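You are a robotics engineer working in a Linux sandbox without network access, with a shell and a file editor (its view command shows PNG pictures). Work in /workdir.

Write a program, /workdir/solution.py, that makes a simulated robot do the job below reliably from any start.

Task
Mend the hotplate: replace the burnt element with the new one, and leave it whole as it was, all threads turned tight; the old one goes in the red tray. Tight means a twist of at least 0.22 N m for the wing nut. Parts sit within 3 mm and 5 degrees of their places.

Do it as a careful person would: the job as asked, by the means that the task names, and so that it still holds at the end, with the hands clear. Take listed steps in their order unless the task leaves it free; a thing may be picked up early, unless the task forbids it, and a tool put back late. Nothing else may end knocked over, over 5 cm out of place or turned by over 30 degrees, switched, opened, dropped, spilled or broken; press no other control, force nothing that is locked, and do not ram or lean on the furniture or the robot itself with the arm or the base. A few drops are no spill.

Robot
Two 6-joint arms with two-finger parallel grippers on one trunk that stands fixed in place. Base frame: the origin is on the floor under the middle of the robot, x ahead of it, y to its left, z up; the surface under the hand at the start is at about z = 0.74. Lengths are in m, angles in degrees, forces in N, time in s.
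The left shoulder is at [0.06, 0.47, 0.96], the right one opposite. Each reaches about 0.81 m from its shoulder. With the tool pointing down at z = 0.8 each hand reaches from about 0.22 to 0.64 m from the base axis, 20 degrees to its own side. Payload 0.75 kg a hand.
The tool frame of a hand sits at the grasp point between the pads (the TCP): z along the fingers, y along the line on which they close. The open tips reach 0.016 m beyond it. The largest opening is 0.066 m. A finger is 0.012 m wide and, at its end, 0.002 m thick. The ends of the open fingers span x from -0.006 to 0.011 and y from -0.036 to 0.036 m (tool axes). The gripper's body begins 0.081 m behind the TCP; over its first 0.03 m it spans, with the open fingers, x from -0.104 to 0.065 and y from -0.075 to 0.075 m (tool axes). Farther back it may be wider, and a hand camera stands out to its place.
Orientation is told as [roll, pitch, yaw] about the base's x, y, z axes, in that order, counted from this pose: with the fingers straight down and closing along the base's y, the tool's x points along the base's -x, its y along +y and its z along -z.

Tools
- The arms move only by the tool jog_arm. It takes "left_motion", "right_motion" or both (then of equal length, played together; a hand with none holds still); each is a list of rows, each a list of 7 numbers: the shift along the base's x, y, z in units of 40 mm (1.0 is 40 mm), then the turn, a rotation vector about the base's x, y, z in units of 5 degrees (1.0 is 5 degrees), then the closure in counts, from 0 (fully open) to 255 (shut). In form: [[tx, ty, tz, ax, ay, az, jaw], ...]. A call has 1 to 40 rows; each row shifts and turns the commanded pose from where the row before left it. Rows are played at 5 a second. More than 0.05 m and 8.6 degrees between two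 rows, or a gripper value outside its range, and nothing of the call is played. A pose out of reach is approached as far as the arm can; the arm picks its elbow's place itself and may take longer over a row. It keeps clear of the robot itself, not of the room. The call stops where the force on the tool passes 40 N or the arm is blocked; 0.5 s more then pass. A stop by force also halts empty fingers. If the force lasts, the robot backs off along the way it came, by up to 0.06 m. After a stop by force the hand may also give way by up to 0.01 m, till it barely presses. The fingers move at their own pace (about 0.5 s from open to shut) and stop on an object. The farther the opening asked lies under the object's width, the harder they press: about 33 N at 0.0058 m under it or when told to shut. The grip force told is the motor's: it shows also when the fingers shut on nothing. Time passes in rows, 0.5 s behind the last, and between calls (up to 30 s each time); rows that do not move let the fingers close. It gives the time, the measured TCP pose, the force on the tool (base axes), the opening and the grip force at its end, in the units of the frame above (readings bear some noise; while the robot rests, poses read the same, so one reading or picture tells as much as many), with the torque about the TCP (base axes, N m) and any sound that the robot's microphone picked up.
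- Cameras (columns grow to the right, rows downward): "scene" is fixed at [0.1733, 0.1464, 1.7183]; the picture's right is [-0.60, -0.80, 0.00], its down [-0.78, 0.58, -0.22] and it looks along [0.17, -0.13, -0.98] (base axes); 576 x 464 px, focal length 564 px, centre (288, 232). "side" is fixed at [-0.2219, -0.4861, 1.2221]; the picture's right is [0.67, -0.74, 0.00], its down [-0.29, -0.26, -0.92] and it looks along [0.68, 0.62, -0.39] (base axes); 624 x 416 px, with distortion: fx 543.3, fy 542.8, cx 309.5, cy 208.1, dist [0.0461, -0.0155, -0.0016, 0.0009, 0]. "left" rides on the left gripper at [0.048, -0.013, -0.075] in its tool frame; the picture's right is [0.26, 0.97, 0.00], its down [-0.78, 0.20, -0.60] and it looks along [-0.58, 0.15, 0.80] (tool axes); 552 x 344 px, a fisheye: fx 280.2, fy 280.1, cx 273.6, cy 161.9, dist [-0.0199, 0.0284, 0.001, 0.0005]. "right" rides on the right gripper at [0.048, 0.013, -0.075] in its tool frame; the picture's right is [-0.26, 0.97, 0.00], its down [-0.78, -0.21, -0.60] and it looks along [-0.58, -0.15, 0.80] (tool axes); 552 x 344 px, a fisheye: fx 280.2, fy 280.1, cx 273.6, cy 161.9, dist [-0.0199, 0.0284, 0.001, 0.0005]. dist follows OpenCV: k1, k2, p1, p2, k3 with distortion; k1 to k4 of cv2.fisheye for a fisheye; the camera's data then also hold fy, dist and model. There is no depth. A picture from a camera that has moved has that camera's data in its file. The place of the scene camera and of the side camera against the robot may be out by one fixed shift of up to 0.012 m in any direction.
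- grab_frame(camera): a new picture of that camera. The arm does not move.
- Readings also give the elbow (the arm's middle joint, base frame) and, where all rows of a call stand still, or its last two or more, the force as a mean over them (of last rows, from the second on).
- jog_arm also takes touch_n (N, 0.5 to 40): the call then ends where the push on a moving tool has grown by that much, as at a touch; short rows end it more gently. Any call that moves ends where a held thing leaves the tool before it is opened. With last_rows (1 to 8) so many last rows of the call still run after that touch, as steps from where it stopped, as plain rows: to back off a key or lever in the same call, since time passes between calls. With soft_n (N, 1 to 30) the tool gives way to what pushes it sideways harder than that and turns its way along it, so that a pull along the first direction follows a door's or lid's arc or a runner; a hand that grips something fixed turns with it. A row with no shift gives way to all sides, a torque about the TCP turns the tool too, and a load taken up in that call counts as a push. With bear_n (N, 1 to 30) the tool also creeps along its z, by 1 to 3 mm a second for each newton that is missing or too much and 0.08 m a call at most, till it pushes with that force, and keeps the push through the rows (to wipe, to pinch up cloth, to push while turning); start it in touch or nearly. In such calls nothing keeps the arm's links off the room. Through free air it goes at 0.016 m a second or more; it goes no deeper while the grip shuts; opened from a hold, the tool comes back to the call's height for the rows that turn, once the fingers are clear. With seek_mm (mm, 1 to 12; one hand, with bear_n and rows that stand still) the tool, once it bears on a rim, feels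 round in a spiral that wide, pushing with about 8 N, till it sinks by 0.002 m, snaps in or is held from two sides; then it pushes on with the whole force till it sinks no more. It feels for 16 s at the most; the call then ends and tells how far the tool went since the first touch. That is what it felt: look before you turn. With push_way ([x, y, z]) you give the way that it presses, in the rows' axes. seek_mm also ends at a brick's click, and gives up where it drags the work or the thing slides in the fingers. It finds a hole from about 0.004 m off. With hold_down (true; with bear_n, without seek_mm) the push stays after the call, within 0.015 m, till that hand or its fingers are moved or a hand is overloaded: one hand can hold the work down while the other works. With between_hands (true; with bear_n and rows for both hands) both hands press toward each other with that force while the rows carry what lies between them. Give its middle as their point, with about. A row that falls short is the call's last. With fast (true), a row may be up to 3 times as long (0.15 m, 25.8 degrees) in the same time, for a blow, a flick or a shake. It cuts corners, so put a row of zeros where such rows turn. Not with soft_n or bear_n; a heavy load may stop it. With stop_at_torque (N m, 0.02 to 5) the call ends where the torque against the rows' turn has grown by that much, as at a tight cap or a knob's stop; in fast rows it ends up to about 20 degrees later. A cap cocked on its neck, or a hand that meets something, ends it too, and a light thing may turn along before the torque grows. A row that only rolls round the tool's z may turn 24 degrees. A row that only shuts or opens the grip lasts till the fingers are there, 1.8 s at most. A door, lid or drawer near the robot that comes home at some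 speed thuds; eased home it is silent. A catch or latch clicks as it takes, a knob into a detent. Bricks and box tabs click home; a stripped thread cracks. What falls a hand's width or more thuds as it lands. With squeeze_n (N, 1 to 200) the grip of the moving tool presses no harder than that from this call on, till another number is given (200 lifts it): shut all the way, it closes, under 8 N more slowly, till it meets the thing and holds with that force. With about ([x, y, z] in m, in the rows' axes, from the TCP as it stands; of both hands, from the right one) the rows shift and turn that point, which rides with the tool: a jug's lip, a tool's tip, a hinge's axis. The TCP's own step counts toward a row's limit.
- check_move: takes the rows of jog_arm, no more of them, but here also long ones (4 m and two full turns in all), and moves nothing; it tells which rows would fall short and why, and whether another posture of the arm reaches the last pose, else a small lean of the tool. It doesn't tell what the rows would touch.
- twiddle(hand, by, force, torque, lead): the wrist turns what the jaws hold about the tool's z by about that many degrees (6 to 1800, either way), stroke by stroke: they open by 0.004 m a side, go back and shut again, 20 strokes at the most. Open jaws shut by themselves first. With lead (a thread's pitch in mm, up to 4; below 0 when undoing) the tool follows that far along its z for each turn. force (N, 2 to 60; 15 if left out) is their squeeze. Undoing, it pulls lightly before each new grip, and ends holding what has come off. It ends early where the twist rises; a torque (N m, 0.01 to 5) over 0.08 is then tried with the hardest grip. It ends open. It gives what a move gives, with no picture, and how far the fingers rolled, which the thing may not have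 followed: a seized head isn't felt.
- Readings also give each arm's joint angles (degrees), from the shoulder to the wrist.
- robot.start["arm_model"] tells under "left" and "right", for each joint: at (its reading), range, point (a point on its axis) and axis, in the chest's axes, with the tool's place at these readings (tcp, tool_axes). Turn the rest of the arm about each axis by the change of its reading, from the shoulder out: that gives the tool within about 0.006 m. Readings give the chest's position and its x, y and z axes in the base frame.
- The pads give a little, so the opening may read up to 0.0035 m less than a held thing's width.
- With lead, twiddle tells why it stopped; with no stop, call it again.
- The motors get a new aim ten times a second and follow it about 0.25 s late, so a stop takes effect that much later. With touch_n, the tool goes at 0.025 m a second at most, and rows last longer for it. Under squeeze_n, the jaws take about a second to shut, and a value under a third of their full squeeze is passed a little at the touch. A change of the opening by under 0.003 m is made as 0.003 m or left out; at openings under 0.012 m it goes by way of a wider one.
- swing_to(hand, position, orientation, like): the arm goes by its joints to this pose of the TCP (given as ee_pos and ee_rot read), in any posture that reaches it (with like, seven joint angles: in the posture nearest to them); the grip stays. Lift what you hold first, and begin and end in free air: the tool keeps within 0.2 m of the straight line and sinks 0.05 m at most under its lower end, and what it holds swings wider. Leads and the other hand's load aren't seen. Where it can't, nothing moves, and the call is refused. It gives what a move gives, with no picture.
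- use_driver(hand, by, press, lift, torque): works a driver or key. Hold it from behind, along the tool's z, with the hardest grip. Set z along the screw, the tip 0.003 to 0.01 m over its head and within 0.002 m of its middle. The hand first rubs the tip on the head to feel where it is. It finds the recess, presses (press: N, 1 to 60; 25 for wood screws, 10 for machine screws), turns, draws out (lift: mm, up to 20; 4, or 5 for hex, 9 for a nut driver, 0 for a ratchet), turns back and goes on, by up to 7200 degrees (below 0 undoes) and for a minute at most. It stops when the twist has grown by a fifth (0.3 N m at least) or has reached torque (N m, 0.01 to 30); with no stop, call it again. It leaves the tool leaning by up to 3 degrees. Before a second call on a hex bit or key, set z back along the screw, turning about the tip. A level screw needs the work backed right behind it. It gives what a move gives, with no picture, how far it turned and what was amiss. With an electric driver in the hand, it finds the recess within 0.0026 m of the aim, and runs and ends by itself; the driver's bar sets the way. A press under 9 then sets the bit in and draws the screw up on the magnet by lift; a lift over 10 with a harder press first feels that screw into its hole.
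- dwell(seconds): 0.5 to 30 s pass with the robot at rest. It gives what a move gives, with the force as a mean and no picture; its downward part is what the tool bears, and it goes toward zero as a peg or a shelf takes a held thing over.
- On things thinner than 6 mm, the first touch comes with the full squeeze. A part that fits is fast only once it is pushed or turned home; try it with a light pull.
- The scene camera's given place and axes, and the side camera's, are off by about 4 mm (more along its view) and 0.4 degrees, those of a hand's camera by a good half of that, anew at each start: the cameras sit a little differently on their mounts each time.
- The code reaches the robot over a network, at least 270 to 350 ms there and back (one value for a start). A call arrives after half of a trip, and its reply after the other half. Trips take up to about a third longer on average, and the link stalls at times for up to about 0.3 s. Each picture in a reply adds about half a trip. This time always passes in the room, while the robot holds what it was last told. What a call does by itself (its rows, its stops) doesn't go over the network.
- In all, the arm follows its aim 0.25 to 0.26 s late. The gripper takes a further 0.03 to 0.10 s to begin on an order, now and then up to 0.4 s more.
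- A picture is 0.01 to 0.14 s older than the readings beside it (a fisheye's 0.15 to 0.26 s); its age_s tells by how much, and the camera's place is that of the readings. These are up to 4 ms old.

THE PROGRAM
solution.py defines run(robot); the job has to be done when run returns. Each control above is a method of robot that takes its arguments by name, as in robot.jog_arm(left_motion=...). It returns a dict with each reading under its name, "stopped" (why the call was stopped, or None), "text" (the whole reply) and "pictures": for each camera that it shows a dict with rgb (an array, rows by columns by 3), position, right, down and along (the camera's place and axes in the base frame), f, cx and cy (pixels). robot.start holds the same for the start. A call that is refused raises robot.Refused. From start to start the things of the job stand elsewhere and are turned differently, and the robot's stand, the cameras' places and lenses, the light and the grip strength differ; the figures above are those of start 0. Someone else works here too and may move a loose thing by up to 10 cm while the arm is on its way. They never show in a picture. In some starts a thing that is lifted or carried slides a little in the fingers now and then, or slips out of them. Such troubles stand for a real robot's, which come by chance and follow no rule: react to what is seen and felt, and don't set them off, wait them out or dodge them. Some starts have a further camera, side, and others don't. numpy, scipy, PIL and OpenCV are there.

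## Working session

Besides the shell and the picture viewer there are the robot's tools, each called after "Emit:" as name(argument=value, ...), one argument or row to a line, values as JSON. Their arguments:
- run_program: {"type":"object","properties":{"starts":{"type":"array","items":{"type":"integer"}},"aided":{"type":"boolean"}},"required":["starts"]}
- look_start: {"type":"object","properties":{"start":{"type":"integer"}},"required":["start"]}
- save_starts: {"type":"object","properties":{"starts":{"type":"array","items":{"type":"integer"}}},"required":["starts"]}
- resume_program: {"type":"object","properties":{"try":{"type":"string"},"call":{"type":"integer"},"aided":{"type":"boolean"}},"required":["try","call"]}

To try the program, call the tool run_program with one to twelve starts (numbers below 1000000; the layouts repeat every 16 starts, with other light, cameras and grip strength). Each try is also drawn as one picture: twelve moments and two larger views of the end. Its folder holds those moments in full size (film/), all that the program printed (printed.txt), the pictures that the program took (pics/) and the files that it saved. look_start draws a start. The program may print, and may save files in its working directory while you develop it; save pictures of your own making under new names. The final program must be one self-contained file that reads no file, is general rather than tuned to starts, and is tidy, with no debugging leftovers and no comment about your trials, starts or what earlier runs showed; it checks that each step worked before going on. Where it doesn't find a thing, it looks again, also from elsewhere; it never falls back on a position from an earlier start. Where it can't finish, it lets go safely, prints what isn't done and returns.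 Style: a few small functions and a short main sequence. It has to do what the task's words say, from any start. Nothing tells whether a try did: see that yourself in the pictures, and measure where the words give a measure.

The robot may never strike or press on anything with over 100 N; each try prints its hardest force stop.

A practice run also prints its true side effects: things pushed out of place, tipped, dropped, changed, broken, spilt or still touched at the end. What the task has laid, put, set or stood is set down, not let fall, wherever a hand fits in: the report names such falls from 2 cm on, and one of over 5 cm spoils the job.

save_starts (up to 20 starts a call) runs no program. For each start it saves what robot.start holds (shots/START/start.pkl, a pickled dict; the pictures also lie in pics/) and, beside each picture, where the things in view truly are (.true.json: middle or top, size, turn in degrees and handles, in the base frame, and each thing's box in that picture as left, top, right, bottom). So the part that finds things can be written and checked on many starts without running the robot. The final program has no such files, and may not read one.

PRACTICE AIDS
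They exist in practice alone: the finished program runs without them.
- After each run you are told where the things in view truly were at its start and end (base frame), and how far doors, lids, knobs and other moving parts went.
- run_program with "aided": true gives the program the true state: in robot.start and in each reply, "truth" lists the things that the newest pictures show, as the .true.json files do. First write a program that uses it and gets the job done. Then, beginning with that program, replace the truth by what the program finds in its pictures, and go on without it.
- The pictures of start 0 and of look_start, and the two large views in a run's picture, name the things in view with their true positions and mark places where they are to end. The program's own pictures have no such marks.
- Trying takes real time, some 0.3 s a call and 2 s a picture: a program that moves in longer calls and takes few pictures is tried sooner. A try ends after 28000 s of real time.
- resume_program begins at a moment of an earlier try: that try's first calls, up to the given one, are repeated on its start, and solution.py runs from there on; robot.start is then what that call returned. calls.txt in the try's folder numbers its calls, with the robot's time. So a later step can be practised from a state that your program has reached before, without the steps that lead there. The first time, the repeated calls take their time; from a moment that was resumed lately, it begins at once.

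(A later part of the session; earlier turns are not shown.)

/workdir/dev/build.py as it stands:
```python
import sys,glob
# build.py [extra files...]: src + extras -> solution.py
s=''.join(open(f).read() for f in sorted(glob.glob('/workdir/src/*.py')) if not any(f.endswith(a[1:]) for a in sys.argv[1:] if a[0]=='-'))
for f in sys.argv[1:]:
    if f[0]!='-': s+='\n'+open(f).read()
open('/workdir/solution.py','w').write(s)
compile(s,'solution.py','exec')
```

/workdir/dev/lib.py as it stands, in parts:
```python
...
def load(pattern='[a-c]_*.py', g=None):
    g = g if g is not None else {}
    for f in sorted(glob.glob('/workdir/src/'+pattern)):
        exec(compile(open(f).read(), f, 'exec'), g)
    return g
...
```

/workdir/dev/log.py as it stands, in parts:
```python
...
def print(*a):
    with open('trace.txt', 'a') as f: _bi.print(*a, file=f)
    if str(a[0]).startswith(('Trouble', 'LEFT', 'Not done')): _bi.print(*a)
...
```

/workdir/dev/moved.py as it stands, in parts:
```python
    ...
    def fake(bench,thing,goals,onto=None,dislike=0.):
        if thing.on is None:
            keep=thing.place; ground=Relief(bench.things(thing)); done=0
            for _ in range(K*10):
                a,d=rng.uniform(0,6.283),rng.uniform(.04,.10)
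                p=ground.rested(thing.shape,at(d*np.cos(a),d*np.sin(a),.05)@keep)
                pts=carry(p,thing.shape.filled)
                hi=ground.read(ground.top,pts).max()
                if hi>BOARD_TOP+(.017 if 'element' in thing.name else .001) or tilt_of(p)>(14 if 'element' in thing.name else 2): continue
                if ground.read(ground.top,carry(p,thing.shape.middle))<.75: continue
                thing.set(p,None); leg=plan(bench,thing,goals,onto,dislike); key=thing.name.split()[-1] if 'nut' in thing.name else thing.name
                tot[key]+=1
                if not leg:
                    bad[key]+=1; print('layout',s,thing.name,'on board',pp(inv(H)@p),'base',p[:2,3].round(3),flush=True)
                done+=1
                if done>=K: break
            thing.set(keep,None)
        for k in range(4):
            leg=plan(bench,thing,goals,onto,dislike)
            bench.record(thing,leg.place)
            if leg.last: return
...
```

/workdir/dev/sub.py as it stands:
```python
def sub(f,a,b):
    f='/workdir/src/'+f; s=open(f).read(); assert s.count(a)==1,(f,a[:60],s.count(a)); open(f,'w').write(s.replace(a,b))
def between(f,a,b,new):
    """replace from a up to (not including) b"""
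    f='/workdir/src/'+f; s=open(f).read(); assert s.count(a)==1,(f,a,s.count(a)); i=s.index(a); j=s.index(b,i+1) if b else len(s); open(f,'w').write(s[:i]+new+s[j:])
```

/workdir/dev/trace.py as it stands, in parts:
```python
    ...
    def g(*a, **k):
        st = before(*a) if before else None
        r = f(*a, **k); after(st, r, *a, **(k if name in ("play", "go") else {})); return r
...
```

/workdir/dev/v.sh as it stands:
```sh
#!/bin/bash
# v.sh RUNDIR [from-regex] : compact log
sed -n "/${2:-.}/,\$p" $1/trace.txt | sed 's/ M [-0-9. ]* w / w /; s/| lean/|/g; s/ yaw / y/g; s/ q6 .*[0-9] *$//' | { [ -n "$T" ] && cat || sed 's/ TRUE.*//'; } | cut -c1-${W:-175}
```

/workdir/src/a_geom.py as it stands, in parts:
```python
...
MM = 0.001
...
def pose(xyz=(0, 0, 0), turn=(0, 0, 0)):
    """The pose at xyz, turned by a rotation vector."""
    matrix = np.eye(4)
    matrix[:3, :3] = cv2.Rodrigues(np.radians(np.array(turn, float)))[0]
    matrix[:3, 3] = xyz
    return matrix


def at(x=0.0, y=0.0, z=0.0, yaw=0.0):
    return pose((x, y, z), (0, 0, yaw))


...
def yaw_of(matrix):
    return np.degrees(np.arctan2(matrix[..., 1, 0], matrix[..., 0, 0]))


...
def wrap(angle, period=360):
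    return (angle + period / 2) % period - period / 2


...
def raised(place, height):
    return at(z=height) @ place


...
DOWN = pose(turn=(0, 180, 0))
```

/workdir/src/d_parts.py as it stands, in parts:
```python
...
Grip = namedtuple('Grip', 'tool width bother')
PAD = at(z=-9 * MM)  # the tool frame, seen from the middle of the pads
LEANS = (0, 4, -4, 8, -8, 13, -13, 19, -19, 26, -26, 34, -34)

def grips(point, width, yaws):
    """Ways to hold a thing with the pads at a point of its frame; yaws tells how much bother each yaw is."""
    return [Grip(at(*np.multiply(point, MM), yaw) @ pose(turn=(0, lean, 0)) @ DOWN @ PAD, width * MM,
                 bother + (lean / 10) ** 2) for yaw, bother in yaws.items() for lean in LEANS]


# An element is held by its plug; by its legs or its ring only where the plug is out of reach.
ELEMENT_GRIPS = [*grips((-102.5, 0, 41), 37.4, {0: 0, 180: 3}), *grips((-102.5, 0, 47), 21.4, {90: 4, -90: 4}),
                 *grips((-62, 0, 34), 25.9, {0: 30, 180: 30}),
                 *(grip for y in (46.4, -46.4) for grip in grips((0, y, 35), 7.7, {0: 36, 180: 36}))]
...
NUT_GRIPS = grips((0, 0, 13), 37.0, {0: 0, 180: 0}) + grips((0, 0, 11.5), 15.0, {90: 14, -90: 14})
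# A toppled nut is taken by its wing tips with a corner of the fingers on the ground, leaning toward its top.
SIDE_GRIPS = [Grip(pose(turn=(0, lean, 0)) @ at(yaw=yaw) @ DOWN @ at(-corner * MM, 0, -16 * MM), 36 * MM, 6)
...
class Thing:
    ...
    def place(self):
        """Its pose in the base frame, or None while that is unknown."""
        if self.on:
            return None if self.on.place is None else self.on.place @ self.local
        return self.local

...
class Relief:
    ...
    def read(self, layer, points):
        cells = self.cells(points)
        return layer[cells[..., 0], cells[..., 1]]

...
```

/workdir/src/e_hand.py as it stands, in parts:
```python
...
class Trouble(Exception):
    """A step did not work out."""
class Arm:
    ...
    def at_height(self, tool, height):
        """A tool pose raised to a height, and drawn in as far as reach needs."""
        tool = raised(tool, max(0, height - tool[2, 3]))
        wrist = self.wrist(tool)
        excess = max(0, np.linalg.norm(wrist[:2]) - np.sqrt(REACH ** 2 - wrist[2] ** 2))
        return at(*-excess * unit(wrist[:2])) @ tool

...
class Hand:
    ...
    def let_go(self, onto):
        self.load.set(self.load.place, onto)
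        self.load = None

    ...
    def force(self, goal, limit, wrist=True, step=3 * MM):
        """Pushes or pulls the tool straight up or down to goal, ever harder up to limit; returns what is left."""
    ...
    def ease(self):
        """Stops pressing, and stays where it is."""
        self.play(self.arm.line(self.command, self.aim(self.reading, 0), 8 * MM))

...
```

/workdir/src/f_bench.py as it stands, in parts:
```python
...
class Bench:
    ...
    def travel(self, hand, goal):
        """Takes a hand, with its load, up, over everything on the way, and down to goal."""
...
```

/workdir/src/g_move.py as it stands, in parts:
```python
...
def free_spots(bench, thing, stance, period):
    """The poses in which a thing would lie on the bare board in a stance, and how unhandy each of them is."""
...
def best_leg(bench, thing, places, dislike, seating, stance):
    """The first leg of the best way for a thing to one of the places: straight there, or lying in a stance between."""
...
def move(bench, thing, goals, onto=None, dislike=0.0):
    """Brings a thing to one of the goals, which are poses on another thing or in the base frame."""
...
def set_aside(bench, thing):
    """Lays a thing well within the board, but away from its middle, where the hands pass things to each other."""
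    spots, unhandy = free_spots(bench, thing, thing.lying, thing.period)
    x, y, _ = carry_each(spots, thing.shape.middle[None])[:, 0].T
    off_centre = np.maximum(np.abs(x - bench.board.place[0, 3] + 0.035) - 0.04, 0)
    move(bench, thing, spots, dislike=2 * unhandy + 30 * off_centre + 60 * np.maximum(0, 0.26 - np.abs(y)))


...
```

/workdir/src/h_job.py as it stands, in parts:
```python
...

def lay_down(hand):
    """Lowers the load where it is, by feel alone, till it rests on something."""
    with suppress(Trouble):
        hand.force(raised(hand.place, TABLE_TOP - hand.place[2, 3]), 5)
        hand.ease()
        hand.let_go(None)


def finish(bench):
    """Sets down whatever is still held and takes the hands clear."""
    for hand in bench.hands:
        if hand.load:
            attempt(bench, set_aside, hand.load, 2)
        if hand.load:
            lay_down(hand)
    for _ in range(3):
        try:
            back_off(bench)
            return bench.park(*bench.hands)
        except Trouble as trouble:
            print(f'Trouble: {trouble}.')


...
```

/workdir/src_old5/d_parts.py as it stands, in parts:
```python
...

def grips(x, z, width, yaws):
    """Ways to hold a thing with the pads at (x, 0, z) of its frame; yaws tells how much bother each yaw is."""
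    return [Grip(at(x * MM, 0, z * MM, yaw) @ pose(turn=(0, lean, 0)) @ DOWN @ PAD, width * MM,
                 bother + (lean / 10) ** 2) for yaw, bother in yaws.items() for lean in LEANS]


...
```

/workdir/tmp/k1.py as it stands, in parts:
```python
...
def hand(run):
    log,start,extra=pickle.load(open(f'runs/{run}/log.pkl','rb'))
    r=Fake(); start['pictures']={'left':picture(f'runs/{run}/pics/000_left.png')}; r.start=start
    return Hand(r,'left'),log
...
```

```bash
cd /workdir && sed -e 's/if not leg:$/if leg and leg.grip.bother>=30: print("  fallback",s,thing.name,leg.hand.side,round(leg.grip.width*1000),round(leg.grip.bother,1),round(leg.cost,1),flush=True)\n                if not leg:/' dev/moved.py > dev/moved2.py && (OMP_NUM_THREADS=1 timeout 560 python3 dev/moved2.py 1 10 "range(0,8)" > tmp/m1.txt 2>&1 &); OMP_NUM_THREADS=1 timeout 560 python3 dev/moved2.py 2 10 "range(8,16)" > tmp/m2.txt 2>&1; sleep 15; cat tmp/m1.txt tmp/m2.txt | cut -c1-150; sed -n 36,70p dev/trace.py
```

```text
  fallback 0 new element left 26 30.2 34.7
  fallback 0 new element left 26 30.0 35.3
  fallback 2 new element left 26 30.0 35.3
  fallback 2 new element left 26 30.0 37.7
  fallback 6 new element right 8 39.6 53.5
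  fallback 6 new element left 8 39.6 53.8
  fallback 6 new element right 8 42.8 58.7
  fallback 6 new element right 8 39.6 51.1
  fallback 6 new element right 8 39.6 53.0
{'new element': (0, 80), 'cover': (0, 80), 'nut': (0, 160), 'burnt element': (0, 20)}
  fallback 12 new element right 8 36.2 49.5
  fallback 12 new element right 8 42.8 62.6
  fallback 15 new element right 26 30.0 38.7
  fallback 15 new element left 26 30.0 36.6
  fallback 15 new element left 26 30.0 34.2
  fallback 15 new element right 26 30.0 34.9
{'new element': (0, 80), 'cover': (0, 80), 'nut': (0, 160), 'burnt element': (0, 20)}
_wrap(Hand, 'play', lambda st, r, h, *a, **k: (show(h, 'stroke' if k.get('stop_at_torque') else 'STOP', _H()), extra(h.reply) if r else 0) if r or k.get('stop_at_torque') else None)
_wrap(globals(), 'tighten', lambda st, r, h: show(h, f'tightened {r} in {len(h.robot.log) - st}', _H()), lambda h: len(h.robot.log))
_wrap(globals(), 'plan', lambda st, r, b, t, *a: print(f'  plan {t.name} {r.hand.side} w{r.grip.width * 1000:.0f} cost {r.cost:.1f} from {pp(inv(_H()) @ t.handle @ r.grip.tool)} to {pp(inv(_H()) @ r.place @ inv(t.place) @ t.handle @ r.grip.tool)} last {r.last} {_time.process_time() - st:.1f}s') if r else print('  no plan'), lambda *a: _time.process_time())
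def _att(bench, step, thing, *a, _f=attempt):
    if not a: checkpoint(bench.robot, f'{len(_STEPS)}', (bench, len(_STEPS))); _STEPS.append(0)
    print(f'== {step.__name__} {thing.name}  real {_time.time() - _T0:.0f}s cpu {_time.process_time():.0f}s'); return _f(bench, step, thing, *a)
attempt = _att; _STEPS = []
RESUME = None; UPTO = None
def run(robot, _run=run):
    robot = Logged(robot)
    global Bench, job
    B, J = Bench, job
    first = 0
    if RESUME and robot.start['t'] > 0:
        _B[0], first = restore(robot, RESUME); _STEPS.extend([0] * first)
        b = _B[0]
        if not hasattr(b, 'dice'): b.dice = np.random.default_rng(0)
        for t in (b.base, b.tray, b.board, b.leaflet, *b.parts):
            n = Thing(t.name, t.shape); t.stances, t.lying = n.stances, n.lying
    else: _B[0] = B(robot)
    job = lambda b: J(b)[first:UPTO]
    try:
        b = _B[0]; steps = job(b)
        while steps and attempt(b, *steps[0]): steps.pop(0)
        finish(b); print('LEFT UNDONE', [(s.__name__, t.name) for s, t in steps], f'real {_time.time() - _T0:.0f}s cpu {_time.process_time():.0f}s')
    finally: robot.save()
```

```bash
cd /workdir && cat > dev/t_ring.py <<'E'

def _by(width):
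    def step(bench, thing):
        thing.grips = [g._replace(bother=g.bother - 30 * (g.bother >= 30)) for g in ELEMENT_GRIPS if abs(g.width - width) < 1e-4]
        spots, unhandy = free_spots(bench, thing, thing.lying, 360)
        way = np.linalg.norm(spots[:, :2, 3] - thing.place[:2, 3], axis=1)
        turn = np.abs(wrap(yaw_of(spots) - yaw_of(thing.place)))
        leg = best_leg(bench, thing, spots, 2 * unhandy + 100 * np.maximum(0.08 - way, 0) + np.maximum(40 - turn, 0) / 10, False, None)
        if not leg: print('no such grip'); return
        move(bench, thing, spots, dislike=2 * unhandy + 100 * np.maximum(0.08 - way, 0) + np.maximum(40 - turn, 0) / 10)
    step.__name__ = f'by_{width * 1000:.0f}'
    return step

def job(bench):
    return [(_by(w), bench.new) for w in (0.0077, 0.0259, 0.0077, 0.0374)]
E
python3 dev/build.py dev/log.py dev/trace.py dev/t_ring.py
```

```text
(no output)
```

Emit:
run_program(
  starts=[0,2,5,6,12,15],
  aided=true,
)

```text
start 0: the program ran to its end; ended at 278 s after 155 calls; force stops 0; side effects: none; picture: runs/029_start0/film.png
truly, at the start (base frame, m): new element middle [0.373, -0.037, 0.774], turned -80.0 degrees; plate cover middle [0.39, 0.18, 0.808], turned -90.0 degrees; wing nut middle [0.39, 0.248, 0.806], turned -90.0 degrees; wing nut middle [0.39, 0.112, 0.806], turned -90.0 degrees; burnt element middle [0.359, 0.18, 0.788], turned -90.0 degrees; hot tray top [0.37, -0.187, 0.756], turned -90.0 degrees; hotplate middle [0.37, 0.18, 0.783], turned -90.0 degrees; repair board middle [0.35, 0.18, 0.754], turned -90.0 degrees; red tray middle [0.37, -0.187, 0.767], turned -90.0 degrees; hotplate leaflet middle [0.648, 0.064, 0.873], turned -91.0 degrees
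truly, at the end (base frame, m): new element middle [0.425, 0.389, 0.764], turned -136.0 degrees; plate cover middle [0.39, 0.18, 0.808], turned -90.0 degrees; wing nut middle [0.39, 0.248, 0.806], turned -84.0 degrees; wing nut middle [0.39, 0.112, 0.806], turned -90.0 degrees; burnt element middle [0.359, 0.18, 0.788], turned -90.0 degrees; hot tray top [0.37, -0.187, 0.756], turned -90.0 degrees; hotplate middle [0.37, 0.18, 0.783], turned -90.0 degrees; repair board middle [0.35, 0.18, 0.754], turned -90.0 degrees; red tray middle [0.37, -0.187, 0.767], turned -90.0 degrees
Trouble: the new element slipped out of the fingers.
LEFT UNDONE [] real 406s cpu 28s

start 2: the program ran to its end; ended at 252 s after 132 calls; force stops 0; side effects: none; picture: runs/029_start2/film.png
truly, at the start (base frame, m): new element middle [0.355, 0.017, 0.774], turned -74.0 degrees; plate cover middle [0.39, 0.23, 0.808], turned -90.0 degrees; wing nut middle [0.39, 0.298, 0.806], turned -90.0 degrees; wing nut middle [0.39, 0.162, 0.806], turned -90.0 degrees; burnt element middle [0.359, 0.23, 0.788], turned -90.0 degrees; hot tray top [0.37, -0.137, 0.756], turned -90.0 degrees; red tray middle [0.37, -0.137, 0.767], turned -90.0 degrees; hotplate middle [0.37, 0.23, 0.783], turned -90.0 degrees; repair board middle [0.35, 0.23, 0.754], turned -90.0 degrees; hotplate leaflet middle [0.667, 0.219, 0.873], turned -91.0 degrees
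truly, at the end (base frame, m): new element middle [0.392, 0.573, 0.764], turned -75.0 degrees; plate cover middle [0.39, 0.23, 0.808], turned -90.0 degrees; wing nut middle [0.39, 0.298, 0.806], turned -90.0 degrees; wing nut middle [0.39, 0.162, 0.806], turned -90.0 degrees; burnt element middle [0.359, 0.23, 0.788], turned -90.0 degrees; hot tray top [0.37, -0.137, 0.756], turned -90.0 degrees; hotplate middle [0.37, 0.23, 0.783], turned -90.0 degrees; repair board middle [0.35, 0.23, 0.754], turned -90.0 degrees; red tray middle [0.37, -0.137, 0.767], turned -90.0 degrees
LEFT UNDONE [] real 335s cpu 28s

start 5: the program ran to its end; ended at 232 s after 124 calls; force stops 0; side effects: none; picture: runs/029_start5/film.png
truly, at the start (base frame, m): new element middle [0.333, -0.061, 0.764], turned -7.0 degrees; plate cover middle [0.44, 0.13, 0.808], turned -90.0 degrees; wing nut middle [0.44, 0.198, 0.806], turned -90.0 degrees; wing nut middle [0.44, 0.062, 0.806], turned -90.0 degrees; burnt element middle [0.409, 0.13, 0.788], turned -90.0 degrees; hot tray top [0.42, -0.237, 0.756], turned -90.0 degrees; hotplate middle [0.42, 0.13, 0.783], turned -90.0 degrees; repair board middle [0.4, 0.13, 0.754], turned -90.0 degrees; red tray middle [0.42, -0.237, 0.767], turned -90.0 degrees
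truly, at the end (base frame, m): new element middle [0.295, 0.401, 0.763], turned -92.0 degrees; plate cover middle [0.44, 0.13, 0.808], turned -90.0 degrees; wing nut middle [0.44, 0.198, 0.806], turned -89.0 degrees; wing nut middle [0.44, 0.062, 0.806], turned -90.0 degrees; burnt element middle [0.409, 0.13, 0.788], turned -90.0 degrees; hot tray top [0.42, -0.237, 0.756], turned -90.0 degrees; red tray middle [0.42, -0.237, 0.767], turned -90.0 degrees; hotplate middle [0.42, 0.13, 0.783], turned -90.0 degrees; repair board middle [0.4, 0.13, 0.754], turned -90.0 degrees
Trouble: the new element slipped out of the fingers.
Trouble: no hand can bring the new element to its place.
Trouble: no hand can bring the new element to its place.
Trouble: no hand can bring the new element to its place.
Trouble: no hand can bring the new element to its place.
LEFT UNDONE [] real 371s cpu 25s

start 6: the program ran to its end; ended at 253 s after 133 calls; force stops 0; side effects: none; picture: runs/029_start6/film.png
truly, at the start (base frame, m): new element middle [0.471, -0.05, 0.771], turned 104.0 degrees; plate cover middle [0.44, 0.13, 0.808], turned -90.0 degrees; wing nut middle [0.44, 0.198, 0.806], turned -90.0 degrees; wing nut middle [0.44, 0.062, 0.806], turned -90.0 degrees; burnt element middle [0.409, 0.13, 0.788], turned -90.0 degrees; hot tray top [0.42, -0.237, 0.756], turned -90.0 degrees; red tray middle [0.42, -0.237, 0.767], turned -90.0 degrees; hotplate middle [0.42, 0.13, 0.783], turned -90.0 degrees; repair board middle [0.4, 0.13, 0.754], turned -90.0 degrees; hotplate leaflet middle [0.711, 0.135, 0.873], turned -87.0 degrees
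truly, at the end (base frame, m): new element middle [0.363, 0.427, 0.764], turned 105.0 degrees; plate cover middle [0.44, 0.13, 0.808], turned -90.0 degrees; wing nut middle [0.44, 0.198, 0.806], turned -90.0 degrees; wing nut middle [0.44, 0.062, 0.806], turned -90.0 degrees; burnt element middle [0.409, 0.13, 0.788], turned -90.0 degrees; hot tray top [0.42, -0.237, 0.756], turned -90.0 degrees; red tray middle [0.42, -0.237, 0.767], turned -90.0 degrees; hotplate middle [0.42, 0.13, 0.783], turned -90.0 degrees; repair board middle [0.4, 0.13, 0.754], turned -90.0 degrees
LEFT UNDONE [] real 346s cpu 32s

start 12: the program ran to its end; ended at 276 s after 92 calls; force stops 10, the hardest at 53 N; side effects: none; picture: runs/029_start12/film.png
truly, at the start (base frame, m): new element middle [0.498, -0.012, 0.774], turned 175.0 degrees; plate cover middle [0.49, 0.18, 0.808], turned -90.0 degrees; wing nut middle [0.49, 0.248, 0.806], turned -90.0 degrees; wing nut middle [0.49, 0.112, 0.806], turned -90.0 degrees; burnt element middle [0.459, 0.18, 0.788], turned -90.0 degrees; hot tray top [0.47, -0.187, 0.756], turned -90.0 degrees; red tray middle [0.47, -0.187, 0.767], turned -90.0 degrees; hotplate middle [0.47, 0.18, 0.783], turned -90.0 degrees; repair board middle [0.45, 0.18, 0.754], turned -90.0 degrees; hotplate leaflet middle [0.747, 0.098, 0.873], turned -89.0 degrees
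truly, at the end (base frame, m): new element middle [0.35, -0.122, 0.774], turned -13.0 degrees; plate cover middle [0.49, 0.18, 0.808], turned -90.0 degrees; wing nut middle [0.49, 0.248, 0.806], turned -90.0 degrees; wing nut middle [0.49, 0.112, 0.806], turned -90.0 degrees; burnt element middle [0.459, 0.18, 0.788], turned -90.0 degrees; hot tray top [0.471, -0.187, 0.756], turned -90.0 degrees; red tray middle [0.471, -0.187, 0.767], turned -90.0 degrees; repair board middle [0.45, 0.18, 0.754], turned -90.0 degrees; hotplate middle [0.47, 0.18, 0.783], turned -90.0 degrees
Trouble: the right hand was held up: stopped in row 9 (right hand): the force on the tool passed its limit at 40 N (the readings are from after the stop); the commanded pose is now the measured one.
Trouble: the right hand was held up: stopped in row 3 (right hand): the force on the tool passed its limit at 53 N (the readings are from after the stop); the commanded pose is now the measured one.
Trouble: the right hand was held up: stopped in row 5 (right hand): the force on the tool passed its limit at 44 N (the readings are from after the stop); the commanded pose is now the measured one.
Trouble: the right hand was held up: stopped in row 3 (right hand): the force on the tool passed its limit at 52 N (the readings are from after the stop); the commanded pose is now the measured one.
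Trouble: the right hand was held up: stopped in row 9 (right hand): the force on the tool passed its limit at 42 N (the readings are from after the stop); the commanded pose is now the measured one.
Trouble: the right hand was held up: stopped in row 5 (right hand): the force on the tool passed its limit at 44 N (the readings are from after the stop); the commanded pose is now the measured one.
Trouble: the right hand was held up: stopped in row 9 (right hand): the force on the tool passed its limit at 43 N (the readings are from after the stop); the commanded pose is now the measured one.
Trouble: the right hand was held up: stopped in row 2 (right hand): the force on the tool passed its limit at 48 N (the readings are from after the stop); the commanded pose is now the measured one.
Trouble: the right hand was held up: stopped in row 10 (right hand): the force on the tool passed its limit at 42 N (the readings are from after the stop); the commanded pose is now the measured one.
Trouble: the right hand was held up: stopped in row 5 (right hand): the force on the tool passed its limit at 47 N (the readings are from after the stop); the commanded pose is now the measured one.
LEFT UNDONE [('by_8', 'new element'), ('by_26', 'new element'), ('by_8', 'new element'), ('by_37', 'new element')] real 380s cpu 32s

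start 15: the program ran to its end; ended at 236 s after 129 calls; force stops 0; side effects: hot element on the floor; picture: runs/029_start15/film.png
truly, at the start (base frame, m): new element middle [0.342, -0.097, 0.772], turned -94.0 degrees; plate cover middle [0.44, 0.13, 0.808], turned -90.0 degrees; wing nut middle [0.44, 0.198, 0.806], turned -90.0 degrees; wing nut middle [0.44, 0.062, 0.806], turned -90.0 degrees; burnt element middle [0.409, 0.13, 0.788], turned -90.0 degrees; hot tray top [0.42, -0.237, 0.756], turned -90.0 degrees; red tray middle [0.42, -0.237, 0.767], turned -90.0 degrees; hotplate middle [0.42, 0.13, 0.783], turned -90.0 degrees; repair board middle [0.4, 0.13, 0.754], turned -90.0 degrees; hotplate leaflet middle [0.697, 0.055, 0.873], turned -89.0 degrees
truly, at the end (base frame, m): new element middle [0.139, -0.597, 0.011], turned 126.0 degrees; plate cover middle [0.44, 0.13, 0.808], turned -90.0 degrees; wing nut middle [0.44, 0.198, 0.806], turned -90.0 degrees; wing nut middle [0.44, 0.062, 0.806], turned -90.0 degrees; burnt element middle [0.409, 0.13, 0.788], turned -90.0 degrees; hot tray top [0.42, -0.237, 0.756], turned -90.0 degrees; red tray middle [0.42, -0.237, 0.767], turned -90.0 degrees; hotplate middle [0.42, 0.13, 0.783], turned -90.0 degrees; repair board middle [0.4, 0.13, 0.754], turned -90.0 degrees
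Trouble: no hand can bring the new element to its place.
Trouble: no hand can bring the new element to its place.
Trouble: no hand can bring the new element to its place.
LEFT UNDONE [] real 271s cpu 20s
```

```bash
cd /workdir && W=190 dev/v.sh runs/029_start12 | grep -v TEXT | head -40; echo; W=190 dev/v.sh runs/029_start15 | grep -E "==|plan|held|Trouble|forced|find" | head -60
```

```text
== checkpoint 0 at call 0
== by_8 new element  real 0s cpu 1s
[4.4 #2] left go miss 0.2 0.0 -7.1 0.3 0.8 -0.0 (425.7 352.5 1055.1 | -0.2 0.4 y0.0) F 3.0 -0.8 -2.3 w 65.9
[8.7 #4] right go miss -0.3 -0.4 -2.7 -0.1 -0.0 0.0 (348.4 -62.4 1007.5 | 0.4 0.6 y0.1) F -1.1 -1.1 -5.7 w 65.9
[12.9 #6] left go miss 1.0 -0.2 -0.7 -0.0 -0.1 0.2 (269.0 451.3 942.7 | 0.1 -0.0 y-0.2) F 8.8 0.1 1.8 w 65.9
[18.2 #8] right go miss 0.3 0.5 0.3 -0.0 -0.3 0.1 (269.7 -451.8 941.7 | 0.3 -0.0 y-0.1) F 7.7 1.2 0.8 w 65.9
     #9 find hotplate True 0.86/581/n8 d - at (486.2 172.0 752.0 | 0.0 0.0 y-0.1) on None
     #9 find tray True 0.92/423/n1 d - at (-22.3 -364.7 0.0 | 0.0 0.0 y-0.0) on None
     #9 find board True 0.80/303/n1 d - at (1.0 0.8 0.0 | 0.0 0.0 y0.0) on None
     #9 find new element True 0.91/815/n1 d - at (7.0 -223.7 -13.4 | -0.4 3.4 y-95.5) on None
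  plan new element right w8 cost 13.7 from (-39.6 -216.6 29.9 | -0.4 3.4 y84.5) to (-162.3 -177.1 17.6 | -3.4 -3.4 y45.0) last True 0.7s
[29.7 #11] right go miss -0.2 0.4 -1.8 -0.2 -0.1 -0.1 (-66.6 -111.7 160.4 | -11.7 -18.1 y56.6) F -11.4 -17.3 -2.8 w 65.9
     calibrated right True 3.0 -1.8 5.3 0.0 0.0 -0.2
     #12 loc right hotplate 0.83/482/n1 d -7.4 -9.9 -3.9 1.4 0.1 -1.8
     #12 loc right hotplate 0.86/481/n1 d -0.9 -0.0 -0.8 0.2 -0.2 -0.1
[32.8 #13] right go miss 2.5 -2.1 -7.0 -0.2 0.3 0.1 (-25.1 -226.4 158.4 | -6.4 -6.7 y46.9) F -5.3 -5.2 -4.9 w 65.9
     #14 loc right tray 0.80/99/n1 d 1.3 1.4 0.6 0.1 0.2 0.5
     #14 find new element True 0.88/706/n1 d 0.5 0.6 -3.6 1.4 -0.3 0.9 at (7.4 -223.1 -17.0 | -0.7 2.0 y-94.6) on None
  plan new element right w8 cost 21.3 from (-39.5 -219.9 26.0 | -1.8 -10.9 y-94.4) to (-143.7 -125.2 17.2 | -16.9 -4.5 y-165.0) last True 0.7s
[41.3 #16] right go miss 0.8 0.1 -1.2 -0.3 0.3 -0.2 (-41.6 -227.5 66.5 | -2.0 -11.2 y-94.1) F 2.0 1.5 3.0 w 25.9
     #17 loc right tray 0.53/81/n2 d 0.0 0.0 0.0 0.0 0.0 0.0
     #17 find new element True 0.93/255/n1 d -3.0 -1.0 0.7 -0.4 -1.2 -3.6 at (4.4 -224.1 -16.3 | -1.8 2.5 y-98.2) on None
[44.4 #18] right go miss -0.7 1.6 1.7 0.1 -0.1 -0.1 (-42.9 -220.5 30.9 | -3.5 -10.2 y-97.6) F -8.0 -9.6 1.7 w 25.9
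     #19 loc right tray 0.00/0/n2 d 0.0 0.0 0.0 0.0 0.0 0.0
     #19 find new element True 0.88/245/n1 d -1.3 0.1 0.8 -0.1 1.0 -0.5 at (3.1 -224.0 -15.6 | -0.8 2.6 y-98.7) on None
[51.2 #23] settled 4 miss -1.0 -0.1 -1.0 -0.2 0.1 0.1 (-42.7 -217.0 28.3 | -2.9 -10.4 y-98.4) F 11.9 9.1 3.7 w 25.9
[53.2 #24] gripped (-45.4 -216.0 26.9 | -2.7 -10.4 y-98.5) F 6.7 6.4 -0.2 w 7.8
[55.7 #25] right go miss 0.6 1.4 2.9 0.4 -0.2 -0.0 (-46.0 -217.4 38.9 | -2.5 -10.0 y-98.5) F 4.2 3.4 -6.8 w 7.8
     #26 loc right tray 0.59/54/n2 d 0.0 0.0 0.0 0.0 0.0 0.0
     #26 held new element slide 8.5 0.70/198/n18 off 2.7 0.5 7.7 2.1 -3.4 1.8 at (0.9 -223.5 -12.0 | 2.2 5.9 y-99.8)
  plan new element right w8 cost 10.1 from (-46.8 -216.3 39.4 | -2.6 -10.0 y-98.5) to (-149.2 -123.8 22.9 | -20.6 -3.5 y-163.2) last True 0.6s
[69.3 #28] right go miss 1.8 -5.0 -10.6 -1.5 0.7 -0.2 (-151.0 -118.7 133.5 | -21.3 -5.0 y-163.5) F -5.9 -14.2 4.6 w 7.3
[72.0 #29] STOP (-138.8 -113.0 94.6 | -23.7 -7.1 y-163.8) F 5.4 13.7 4.3 w 7.6 q6 -121.4 stopped in row 9 (right hand): the force on the tool passed its limit at 40 N (the readings are from 
Trouble: the right hand was held up: stopped in row 9 (right hand): the force on the tool passed its limit at 40 N (the readings are from after the stop); the commanded pose is now the measu
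[75.0 #30] right go miss -2.0 -4.5 -14.2 -1.2 0.4 -0.1 (-136.8 -108.4 138.8 | -24.1 -8.2 y-164.2) F 0.5 1.3 -5.9 w 7.3
[83.2 #32] right go miss 2.0 0.6 -0.3 -0.1 -0.5 -0.0 (-216.6 -624.4 190.3 | 0.5 -0.1 y0.1) F 6.9 2.2 -1.7 w 7.3
     #33 find hotplate True 0.85/581/n1 d -0.0 0.0 0.0 0.0 0.0 0.0 at (486.2 172.0 752.0 | 0.0 0.0 y-0.1) on None
     #33 find tray True 0.94/423/n1 d -0.2 -0.0 0.0 0.0 0.0 -0.0 at (-22.5 -364.7 0.0 | 0.0 0.0 y-0.1) on None
     #33 find board True 0.94/303/n1 d 0.3 0.0 0.0 0.0 0.0 0.0 at (1.3 0.8 0.0 | 0.0 0.0 y0.1) on None
  plan new element right w8 cost 12.5 from (-216.7 -624.4 190.3 | 0.5 -0.1 y0.1) to (-148.9 -123.8 22.9 | -20.6 -3.5 y-163.2) last True 0.6s

== checkpoint 0 at call 0
== by_8 new element  real 0s cpu 1s
     #9 find hotplate True 0.84/603/n8 d - at (422.9 137.1 752.0 | 0.0 0.0 y0.2) on None
     #9 find tray True 0.89/336/n8 d - at (-20.0 -365.4 0.0 | 0.0 0.0 y0.6) on None
     #9 find board True 0.88/336/n1 d - at (0.7 0.7 0.0 | 0.0 0.0 y0.2) on None
     #9 find new element True 0.91/785/n1 d - at (-65.5 -229.7 -23.5 | 1.0 1.4 y-3.7) on None
  plan new element right w8 cost 10.3 from (-61.2 -182.3 19.3 | 4.9 1.2 y-3.8) to (-117.9 -214.9 17.5 | -8.4 -2.3 y-164.8) last True 0.6s
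     #14 find new element True 0.89/764/n1 d -0.1 0.7 7.6 0.3 -2.4 0.1 at (-65.6 -229.0 -15.9 | -1.4 1.1 y-3.6) on None
  plan new element right w8 cost 9.8 from (-70.3 -274.4 28.9 | -5.4 1.3 y176.4) to (-141.0 -125.0 17.6 | -0.7 -0.2 y15.2) last True 0.7s
     #17 find new element True 0.83/508/n3 d -0.2 1.8 0.1 1.1 0.7 -0.3 at (-65.8 -227.2 -15.8 | -0.7 -0.0 y-3.9) on None
     #19 find new element True 0.78/503/n2 d 0.2 -0.2 0.3 -0.1 -0.0 0.4 at (-65.6 -227.4 -15.5 | -0.7 0.0 y-3.5) on None
     #23 held new element slide 3.4 0.79/362/n1 off 2.1 0.3 0.4 -4.7 4.8 0.6 at (-59.8 -231.0 -8.1 | -4.6 5.5 y-4.0)
     #26 held new element slide 13.0 0.84/400/n8 off -0.3 -0.3 0.2 -23.6 10.2 3.8 at (-134.9 -155.5 -14.0 | 4.6 -18.5 y-168.0)
  plan new element right w8 cost 24.9 from (-142.3 -123.6 44.1 | -6.9 2.1 y15.0) to (-143.9 -121.9 17.4 | -16.8 18.4 y20.4) last True 0.6s
     #29 held new element slide 22.7 0.80/406/n14 off -1.4 -0.9 1.3 -42.0 15.9 7.4 at (-134.2 -156.4 -14.8 | 4.7 -17.8 y-168.4)
  no plan
Trouble: no hand can bring the new element to its place.
     #32 find hotplate True 0.84/603/n1 d 0.0 -0.0 0.0 0.0 0.0 -0.0 at (422.9 137.0 752.0 | 0.0 0.0 y0.2) on None
     #32 find tray True 0.89/334/n1 d -0.1 0.1 0.0 0.0 0.0 -0.0 at (-20.1 -365.3 0.0 | 0.0 0.0 y0.6) on None
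     #32 find board True 0.90/336/n1 d 0.3 0.0 0.0 0.0 0.0 -0.0 at (1.0 0.8 0.0 | 0.0 0.0 y0.2) on None
== checkpoint 1 at call 32
== by_26 new element  real 123s cpu 15s
== checkpoint 2 at call 32
== by_8 new element  real 123s cpu 16s
== checkpoint 3 at call 32
== by_37 new element  real 124s cpu 16s
== set_aside new element  real 125s cpu 17s
  no plan
Trouble: no hand can bring the new element to its place.
     #33 find hotplate True 0.83/603/n1 d 0.0 0.0 0.0 0.0 0.0 0.0 at (422.9 137.1 752.0 | 0.0 0.0 y0.2) on None
     #33 find tray True 0.90/334/n1 d 0.1 -0.0 0.0 0.0 0.0 -0.0 at (-20.1 -365.4 0.0 | 0.0 0.0 y0.5) on None
     #33 find board True 0.91/336/n1 d -0.2 -0.0 0.0 0.0 0.0 0.0 at (0.8 0.7 0.0 | 0.0 0.0 y0.2) on None
  no plan
Trouble: no hand can bring the new element to its place.
[226.4 #125] forced 92 left -0.2 (-153.4 -588.8 -12.2 | -0.2 -0.2 y-0.2) F -4.7 0.6 2.9 w 7.6
```

View /workdir/runs/029_start15/film.png

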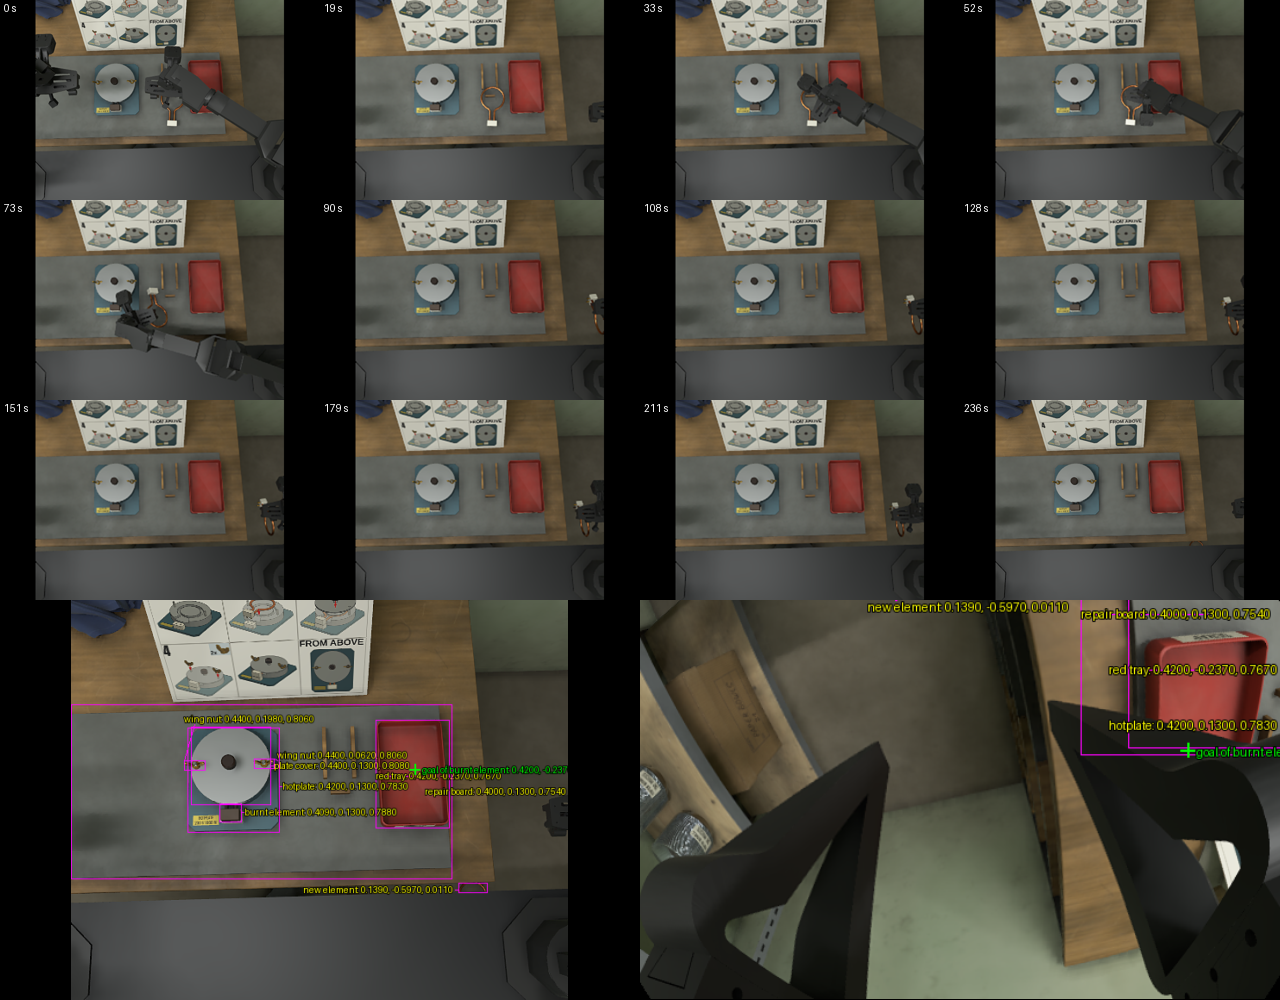

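```bash
cd /workdir && for s in 0 2 5 6; do echo "#### $s"; W=150 dev/v.sh runs/029_start$s | grep -E "== [bs]|plan|held|Trouble|STOP|gripped" | grep -v checkpoint | awk '/== by_26/{p=1} /== by_8/{p=0} /== by_37/{p=0} p'; done; W=150 dev/v.sh runs/029_start12 | grep -c STOP
```

```text
#### 0
== by_26 new element  real 205s cpu 15s
  plan new element left w26 cost 0.9 from (-47.8 270.3 17.4 | 0.8 0.7 y-1.1) to (-10.3 232.1 21.8 | 0.5 -0.5 y-45.1) last True 0.3s
  plan new element left w26 cost 0.9 from (-46.7 266.6 17.6 | 0.6 0.5 y2.9) to (-10.3 232.1 21.8 | 0.5 -0.5 y-45.1) last True 0.3s
[155.0 #80] gripped (-47.4 266.6 19.7 | 0.7 1.0 y2.7) F 5.6 0.5 3.1 w 25.0
     #82 held new element slide 0.3 0.79/341/n1 off 0.0 0.0 0.1 0.2 -0.7 -0.1 at (6.8 269.5 -19.2 | 5.4 0.8 y3.0)
     #85 held new element slide 0.4 0.83/342/n1 off -0.0 -0.0 0.1 0.3 -0.6 -0.2 at (30.9 191.1 -3.0 | 3.6 -3.4 y-45.0)
     #87 held new element slide 0.3 0.81/341/n1 off 0.0 0.0 0.1 0.2 -0.6 -0.1 at (30.0 190.6 -20.1 | 3.5 -3.3 y-45.3)
#### 2
== by_26 new element  real 121s cpu 15s
  plan new element left w26 cost 3.8 from (-70.0 -168.8 20.4 | -1.7 -0.8 y15.4) to (-32.9 180.0 21.8 | -0.7 0.4 y-30.2) last True 0.3s
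  plan new element left w26 cost 4.0 from (-69.2 -170.8 18.8 | -4.6 -1.9 y14.7) to (6.5 180.2 21.8 | -4.1 2.4 y-30.2) last True 0.3s
[114.5 #55] gripped (-69.3 -170.3 19.7 | -4.7 -1.9 y14.5) F -4.8 10.2 3.6 w 25.2
     #57 held new element slide 1.2 0.72/388/n1 off 0.8 0.7 -0.5 -0.3 -0.4 0.4 at (-129.6 -182.8 -20.7 | -5.3 -2.1 y-165.9)
     #60 held new element slide 1.4 0.71/388/n1 off 0.9 0.7 -0.8 0.2 -0.4 0.5 at (-45.1 208.8 -2.2 | -3.6 2.8 y149.7)
     #62 held new element slide 1.2 0.71/389/n1 off 0.7 0.7 -0.5 -0.4 -0.5 0.4 at (-45.2 209.2 -19.7 | -4.2 2.0 y149.8)
#### 5
== by_26 new element  real 181s cpu 20s
#### 6
== by_26 new element  real 130s cpu 15s
  plan new element right w26 cost 4.4 from (-97.1 -172.9 19.6 | 0.2 -0.3 y61.7) to (-67.9 -153.4 21.8 | -0.7 -0.2 y15.1) last True 0.3s
  plan new element right w26 cost 4.4 from (-99.7 -173.3 20.5 | -0.6 -1.3 y64.4) to (-67.9 -153.4 21.8 | -0.7 -0.2 y15.1) last True 0.3s
[103.8 #51] gripped (-98.5 -171.6 20.8 | -1.6 -0.4 y63.9) F 7.3 11.5 -0.2 w 25.3
     #53 held new element slide 0.7 0.71/397/n1 off 0.7 0.1 -0.1 -0.3 -0.1 -0.0 at (-126.2 -228.2 -16.8 | -2.1 -3.9 y-116.4)
     #56 held new element slide 0.6 0.71/396/n1 off 0.6 0.1 -0.1 -0.7 -0.0 -0.3 at (-125.3 -170.9 -4.0 | -4.6 -1.3 y-164.6)
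     #58 held new element slide 0.6 0.74/397/n1 off 0.6 0.1 -0.1 -0.6 -0.0 -0.2 at (-125.2 -170.2 -19.8 | -4.5 -1.0 y-165.1)
10
```

```bash
cd /workdir && python3 - <<'E'
import sys; sys.path.insert(0,'dev')
from sub import sub, between
sub('d_parts.py','''def grips(point, width, yaws):
    """Ways to hold a thing with the pads at a point of its frame; yaws tells how much bother each yaw is."""
    return [Grip(at(*np.multiply(point, MM), yaw) @ pose(turn=(0, lean, 0)) @ DOWN @ PAD, width * MM,
                 bother + (lean / 10) ** 2) for yaw, bother in yaws.items() for lean in LEANS]''','''def grips(x, z, width, yaws, leans=LEANS):
    """Ways to hold a thing with the pads at (x, 0, z) of its frame; yaws tells how much bother each yaw is."""
    return [Grip(at(x * MM, 0, z * MM, yaw) @ pose(turn=(0, lean, 0)) @ DOWN @ PAD, width * MM,
                 bother + (lean / 10) ** 2) for yaw, bother in yaws.items() for lean in leans]''')
s=open('src/d_parts.py').read()
a=s.index('# An element is held by its plug'); b=s.index('# A toppled nut is taken')
s=s[:a]+'''# An element is held by its plug, or by its legs where the plug is out of reach.
ELEMENT_GRIPS = (grips(-102.5, 41, 37.4, {0: 0, 180: 3}) + grips(-102.5, 47, 21.4, {90: 4, -90: 4})
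                 + grips(-62, 34, 25.9, {0: 30}, (-19, -8, 0, 8, 19, 30, 40, 48))
                 + grips(-62, 34, 25.9, {180: 30}, (19, 8, 0, -8, -19, -30, -40, -48)))
COVER_GRIPS = grips(0, 60, 27.4, {0: 0, 180: 0, 30: 2, -30: 2, 150: 2, -150: 2})
NUT_GRIPS = grips(0, 13, 37.0, {0: 0, 180: 0}) + grips(0, 11.5, 15.0, {90: 14, -90: 14})
'''+s[b:]
open('src/d_parts.py','w').write(s)
s=open('src/h_job.py').read()
a=s.index('def lay_down'); b=s.index('def finish')
s=s[:a]+'''def put_back(bench, hand):
    """Lowers the load, by feel alone, where it was taken from."""
    tool = hand.load.lifted_from @ hand.hold.tool
    with suppress(Trouble):
        bench.travel(hand, hand.arm.at_height(tool, tool[2, 3] + 0.1))
        hand.force(raised(hand.place, tool[2, 3] - 5 * MM - hand.place[2, 3]), 5)
        hand.ease()
        hand.let_go(None)


'''+s[b:].replace('lay_down(hand)','put_back(bench, hand)')
open('src/h_job.py','w').write(s)
E
python3 - <<'E'
import sys; sys.path.insert(0,'/workdir/dev')
from lib import *
g=load('*.py'); globals().update(g)
for gr in ELEMENT_GRIPS[52:]: print(gr.tool[:3,2].round(2), end=' ')
E
echo; (OMP_NUM_THREADS=1 timeout 560 python3 dev/moved2.py 1 10 "range(0,8)" > tmp/m1.txt 2>&1 &); OMP_NUM_THREADS=1 timeout 560 python3 dev/moved2.py 2 10 "range(8,16)" > tmp/m2.txt 2>&1; sleep 15; cat tmp/m1.txt tmp/m2.txt | cut -c1-150
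```

```text
[ 0.33  0.   -0.95] [ 0.14  0.   -0.99] [ 0.  0. -1.] [-0.14  0.   -0.99] [-0.33  0.   -0.95] [-0.5   0.   -0.87] [-0.64  0.   -0.77] [-0.74  0.   -0.67] [ 0.33 -0.   -0.95] [ 0.14 -0.   -0.99] [-0.  0. -1.] [-0.14  0.   -0.99] [-0.33  0.   -0.95] [-0.5   0.   -0.87] [-0.64  0.   -0.77] [-0.74  0.   -0.67] 
  fallback 0 new element left 26 30.0 34.7
  fallback 0 new element left 26 30.0 35.3
  fallback 2 new element left 26 30.0 35.3
  fallback 2 new element left 26 30.0 37.7
layout 6 new element on board (73.0 -214.9 -17.4 | lean 6.6 0.8 yaw -165.7) base [ 0.51 -0.09]
layout 6 new element on board (83.7 -159.4 -20.6 | lean 1.1 10.8 yaw -165.4) base [ 0.52 -0.03]
layout 6 new element on board (86.5 -205.5 -17.5 | lean 5.7 3.5 yaw -165.7) base [ 0.53 -0.07]
layout 6 new element on board (65.8 -184.1 -18.6 | lean 5.8 1.4 yaw -165.7) base [ 0.51 -0.05]
layout 6 new element on board (85.7 -225.6 -17.5 | lean 6.9 -2.2 yaw -165.8) base [ 0.53 -0.1 ]
{'new element': (5, 80), 'cover': (0, 80), 'nut': (0, 160), 'burnt element': (0, 20)}
layout 12 new element on board (39.8 -242.6 -19.5 | lean 8.3 -8.7 yaw -95.6) base [ 0.53 -0.06]
layout 12 new element on board (78.4 -233.0 -19.6 | lean 10.4 -5.8 yaw -95.5) base [ 0.57 -0.05]
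  fallback 15 new element right 26 30.0 38.7
  fallback 15 new element left 26 30.0 36.6
  fallback 15 new element left 26 30.0 34.2
  fallback 15 new element right 26 30.0 34.9
{'new element': (2, 80), 'cover': (0, 80), 'nut': (0, 160), 'burnt element': (0, 20)}
```

```bash
cd /workdir && python3 - <<'E'
import sys; sys.path.insert(0,'dev')
from sub import sub
sub('d_parts.py','def grips(x, z, width, yaws, leans=LEANS):','def grips(x, z, width, yaws):')
sub('d_parts.py','for lean in leans]\n\n\n# An element','for lean in LEANS]\n\n\n# An element')
sub('d_parts.py','''                 + grips(-62, 34, 25.9, {0: 30}, (-19, -8, 0, 8, 19, 30, 40, 48))
                 + grips(-62, 34, 25.9, {180: 30}, (19, 8, 0, -8, -19, -30, -40, -48)))
''','''                 + grips(-62, 34, 25.9, {0: 30, 180: 30}))
''')
E
diff -r src_old5 src
cat > dev/t_legs.py <<'E'

def _by_legs(bench, thing):
    thing.grips = [g._replace(bother=g.bother - 30) for g in ELEMENT_GRIPS if g.bother >= 30]
    spots, unhandy = free_spots(bench, thing, thing.lying, 360)
    way = np.linalg.norm(spots[:, :2, 3] - thing.place[:2, 3], axis=1)
    move(bench, thing, spots, dislike=2 * unhandy + 100 * np.maximum(0.08 - way, 0))
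    thing.grips = ELEMENT_GRIPS

def _stuck(bench, thing):
    def cannot(*a): raise Trouble('test: cannot put')
    globals()['put'] = cannot
    set_aside(bench, thing)

def job(bench):
    return [(_by_legs, bench.new), (_stuck, bench.new)]

_attempt = attempt
def attempt(bench, step, thing, tries=2):
    return _attempt(bench, step, thing, min(tries, 2))
E
python3 dev/build.py dev/log.py dev/trace.py dev/t_legs.py
```

```text
diff -r src_old5/d_parts.py src/d_parts.py
69c69,71
< ELEMENT_GRIPS = grips(-102.5, 41, 37.4, {0: 0, 180: 3}) + grips(-102.5, 47, 21.4, {90: 4, -90: 4})
---
> # An element is held by its plug, or by its legs where the plug is out of reach.
> ELEMENT_GRIPS = (grips(-102.5, 41, 37.4, {0: 0, 180: 3}) + grips(-102.5, 47, 21.4, {90: 4, -90: 4})
>                  + grips(-62, 34, 25.9, {0: 30, 180: 30}))
diff -r src_old5/h_job.py src/h_job.py
72,73c72,74
< def lay_down(hand):
<     """Lowers the load where it is, by feel alone, till it rests on something."""
---
> def put_back(bench, hand):
>     """Lowers the load, by feel alone, where it was taken from."""
>     tool = hand.load.lifted_from @ hand.hold.tool
75c76,77
<         hand.force(raised(hand.place, TABLE_TOP - hand.place[2, 3]), 5)
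---
>         bench.travel(hand, hand.arm.at_height(tool, tool[2, 3] + 0.1))
>         hand.force(raised(hand.place, tool[2, 3] - 5 * MM - hand.place[2, 3]), 5)
86c88
<             lay_down(hand)
---
>             put_back(bench, hand)
```

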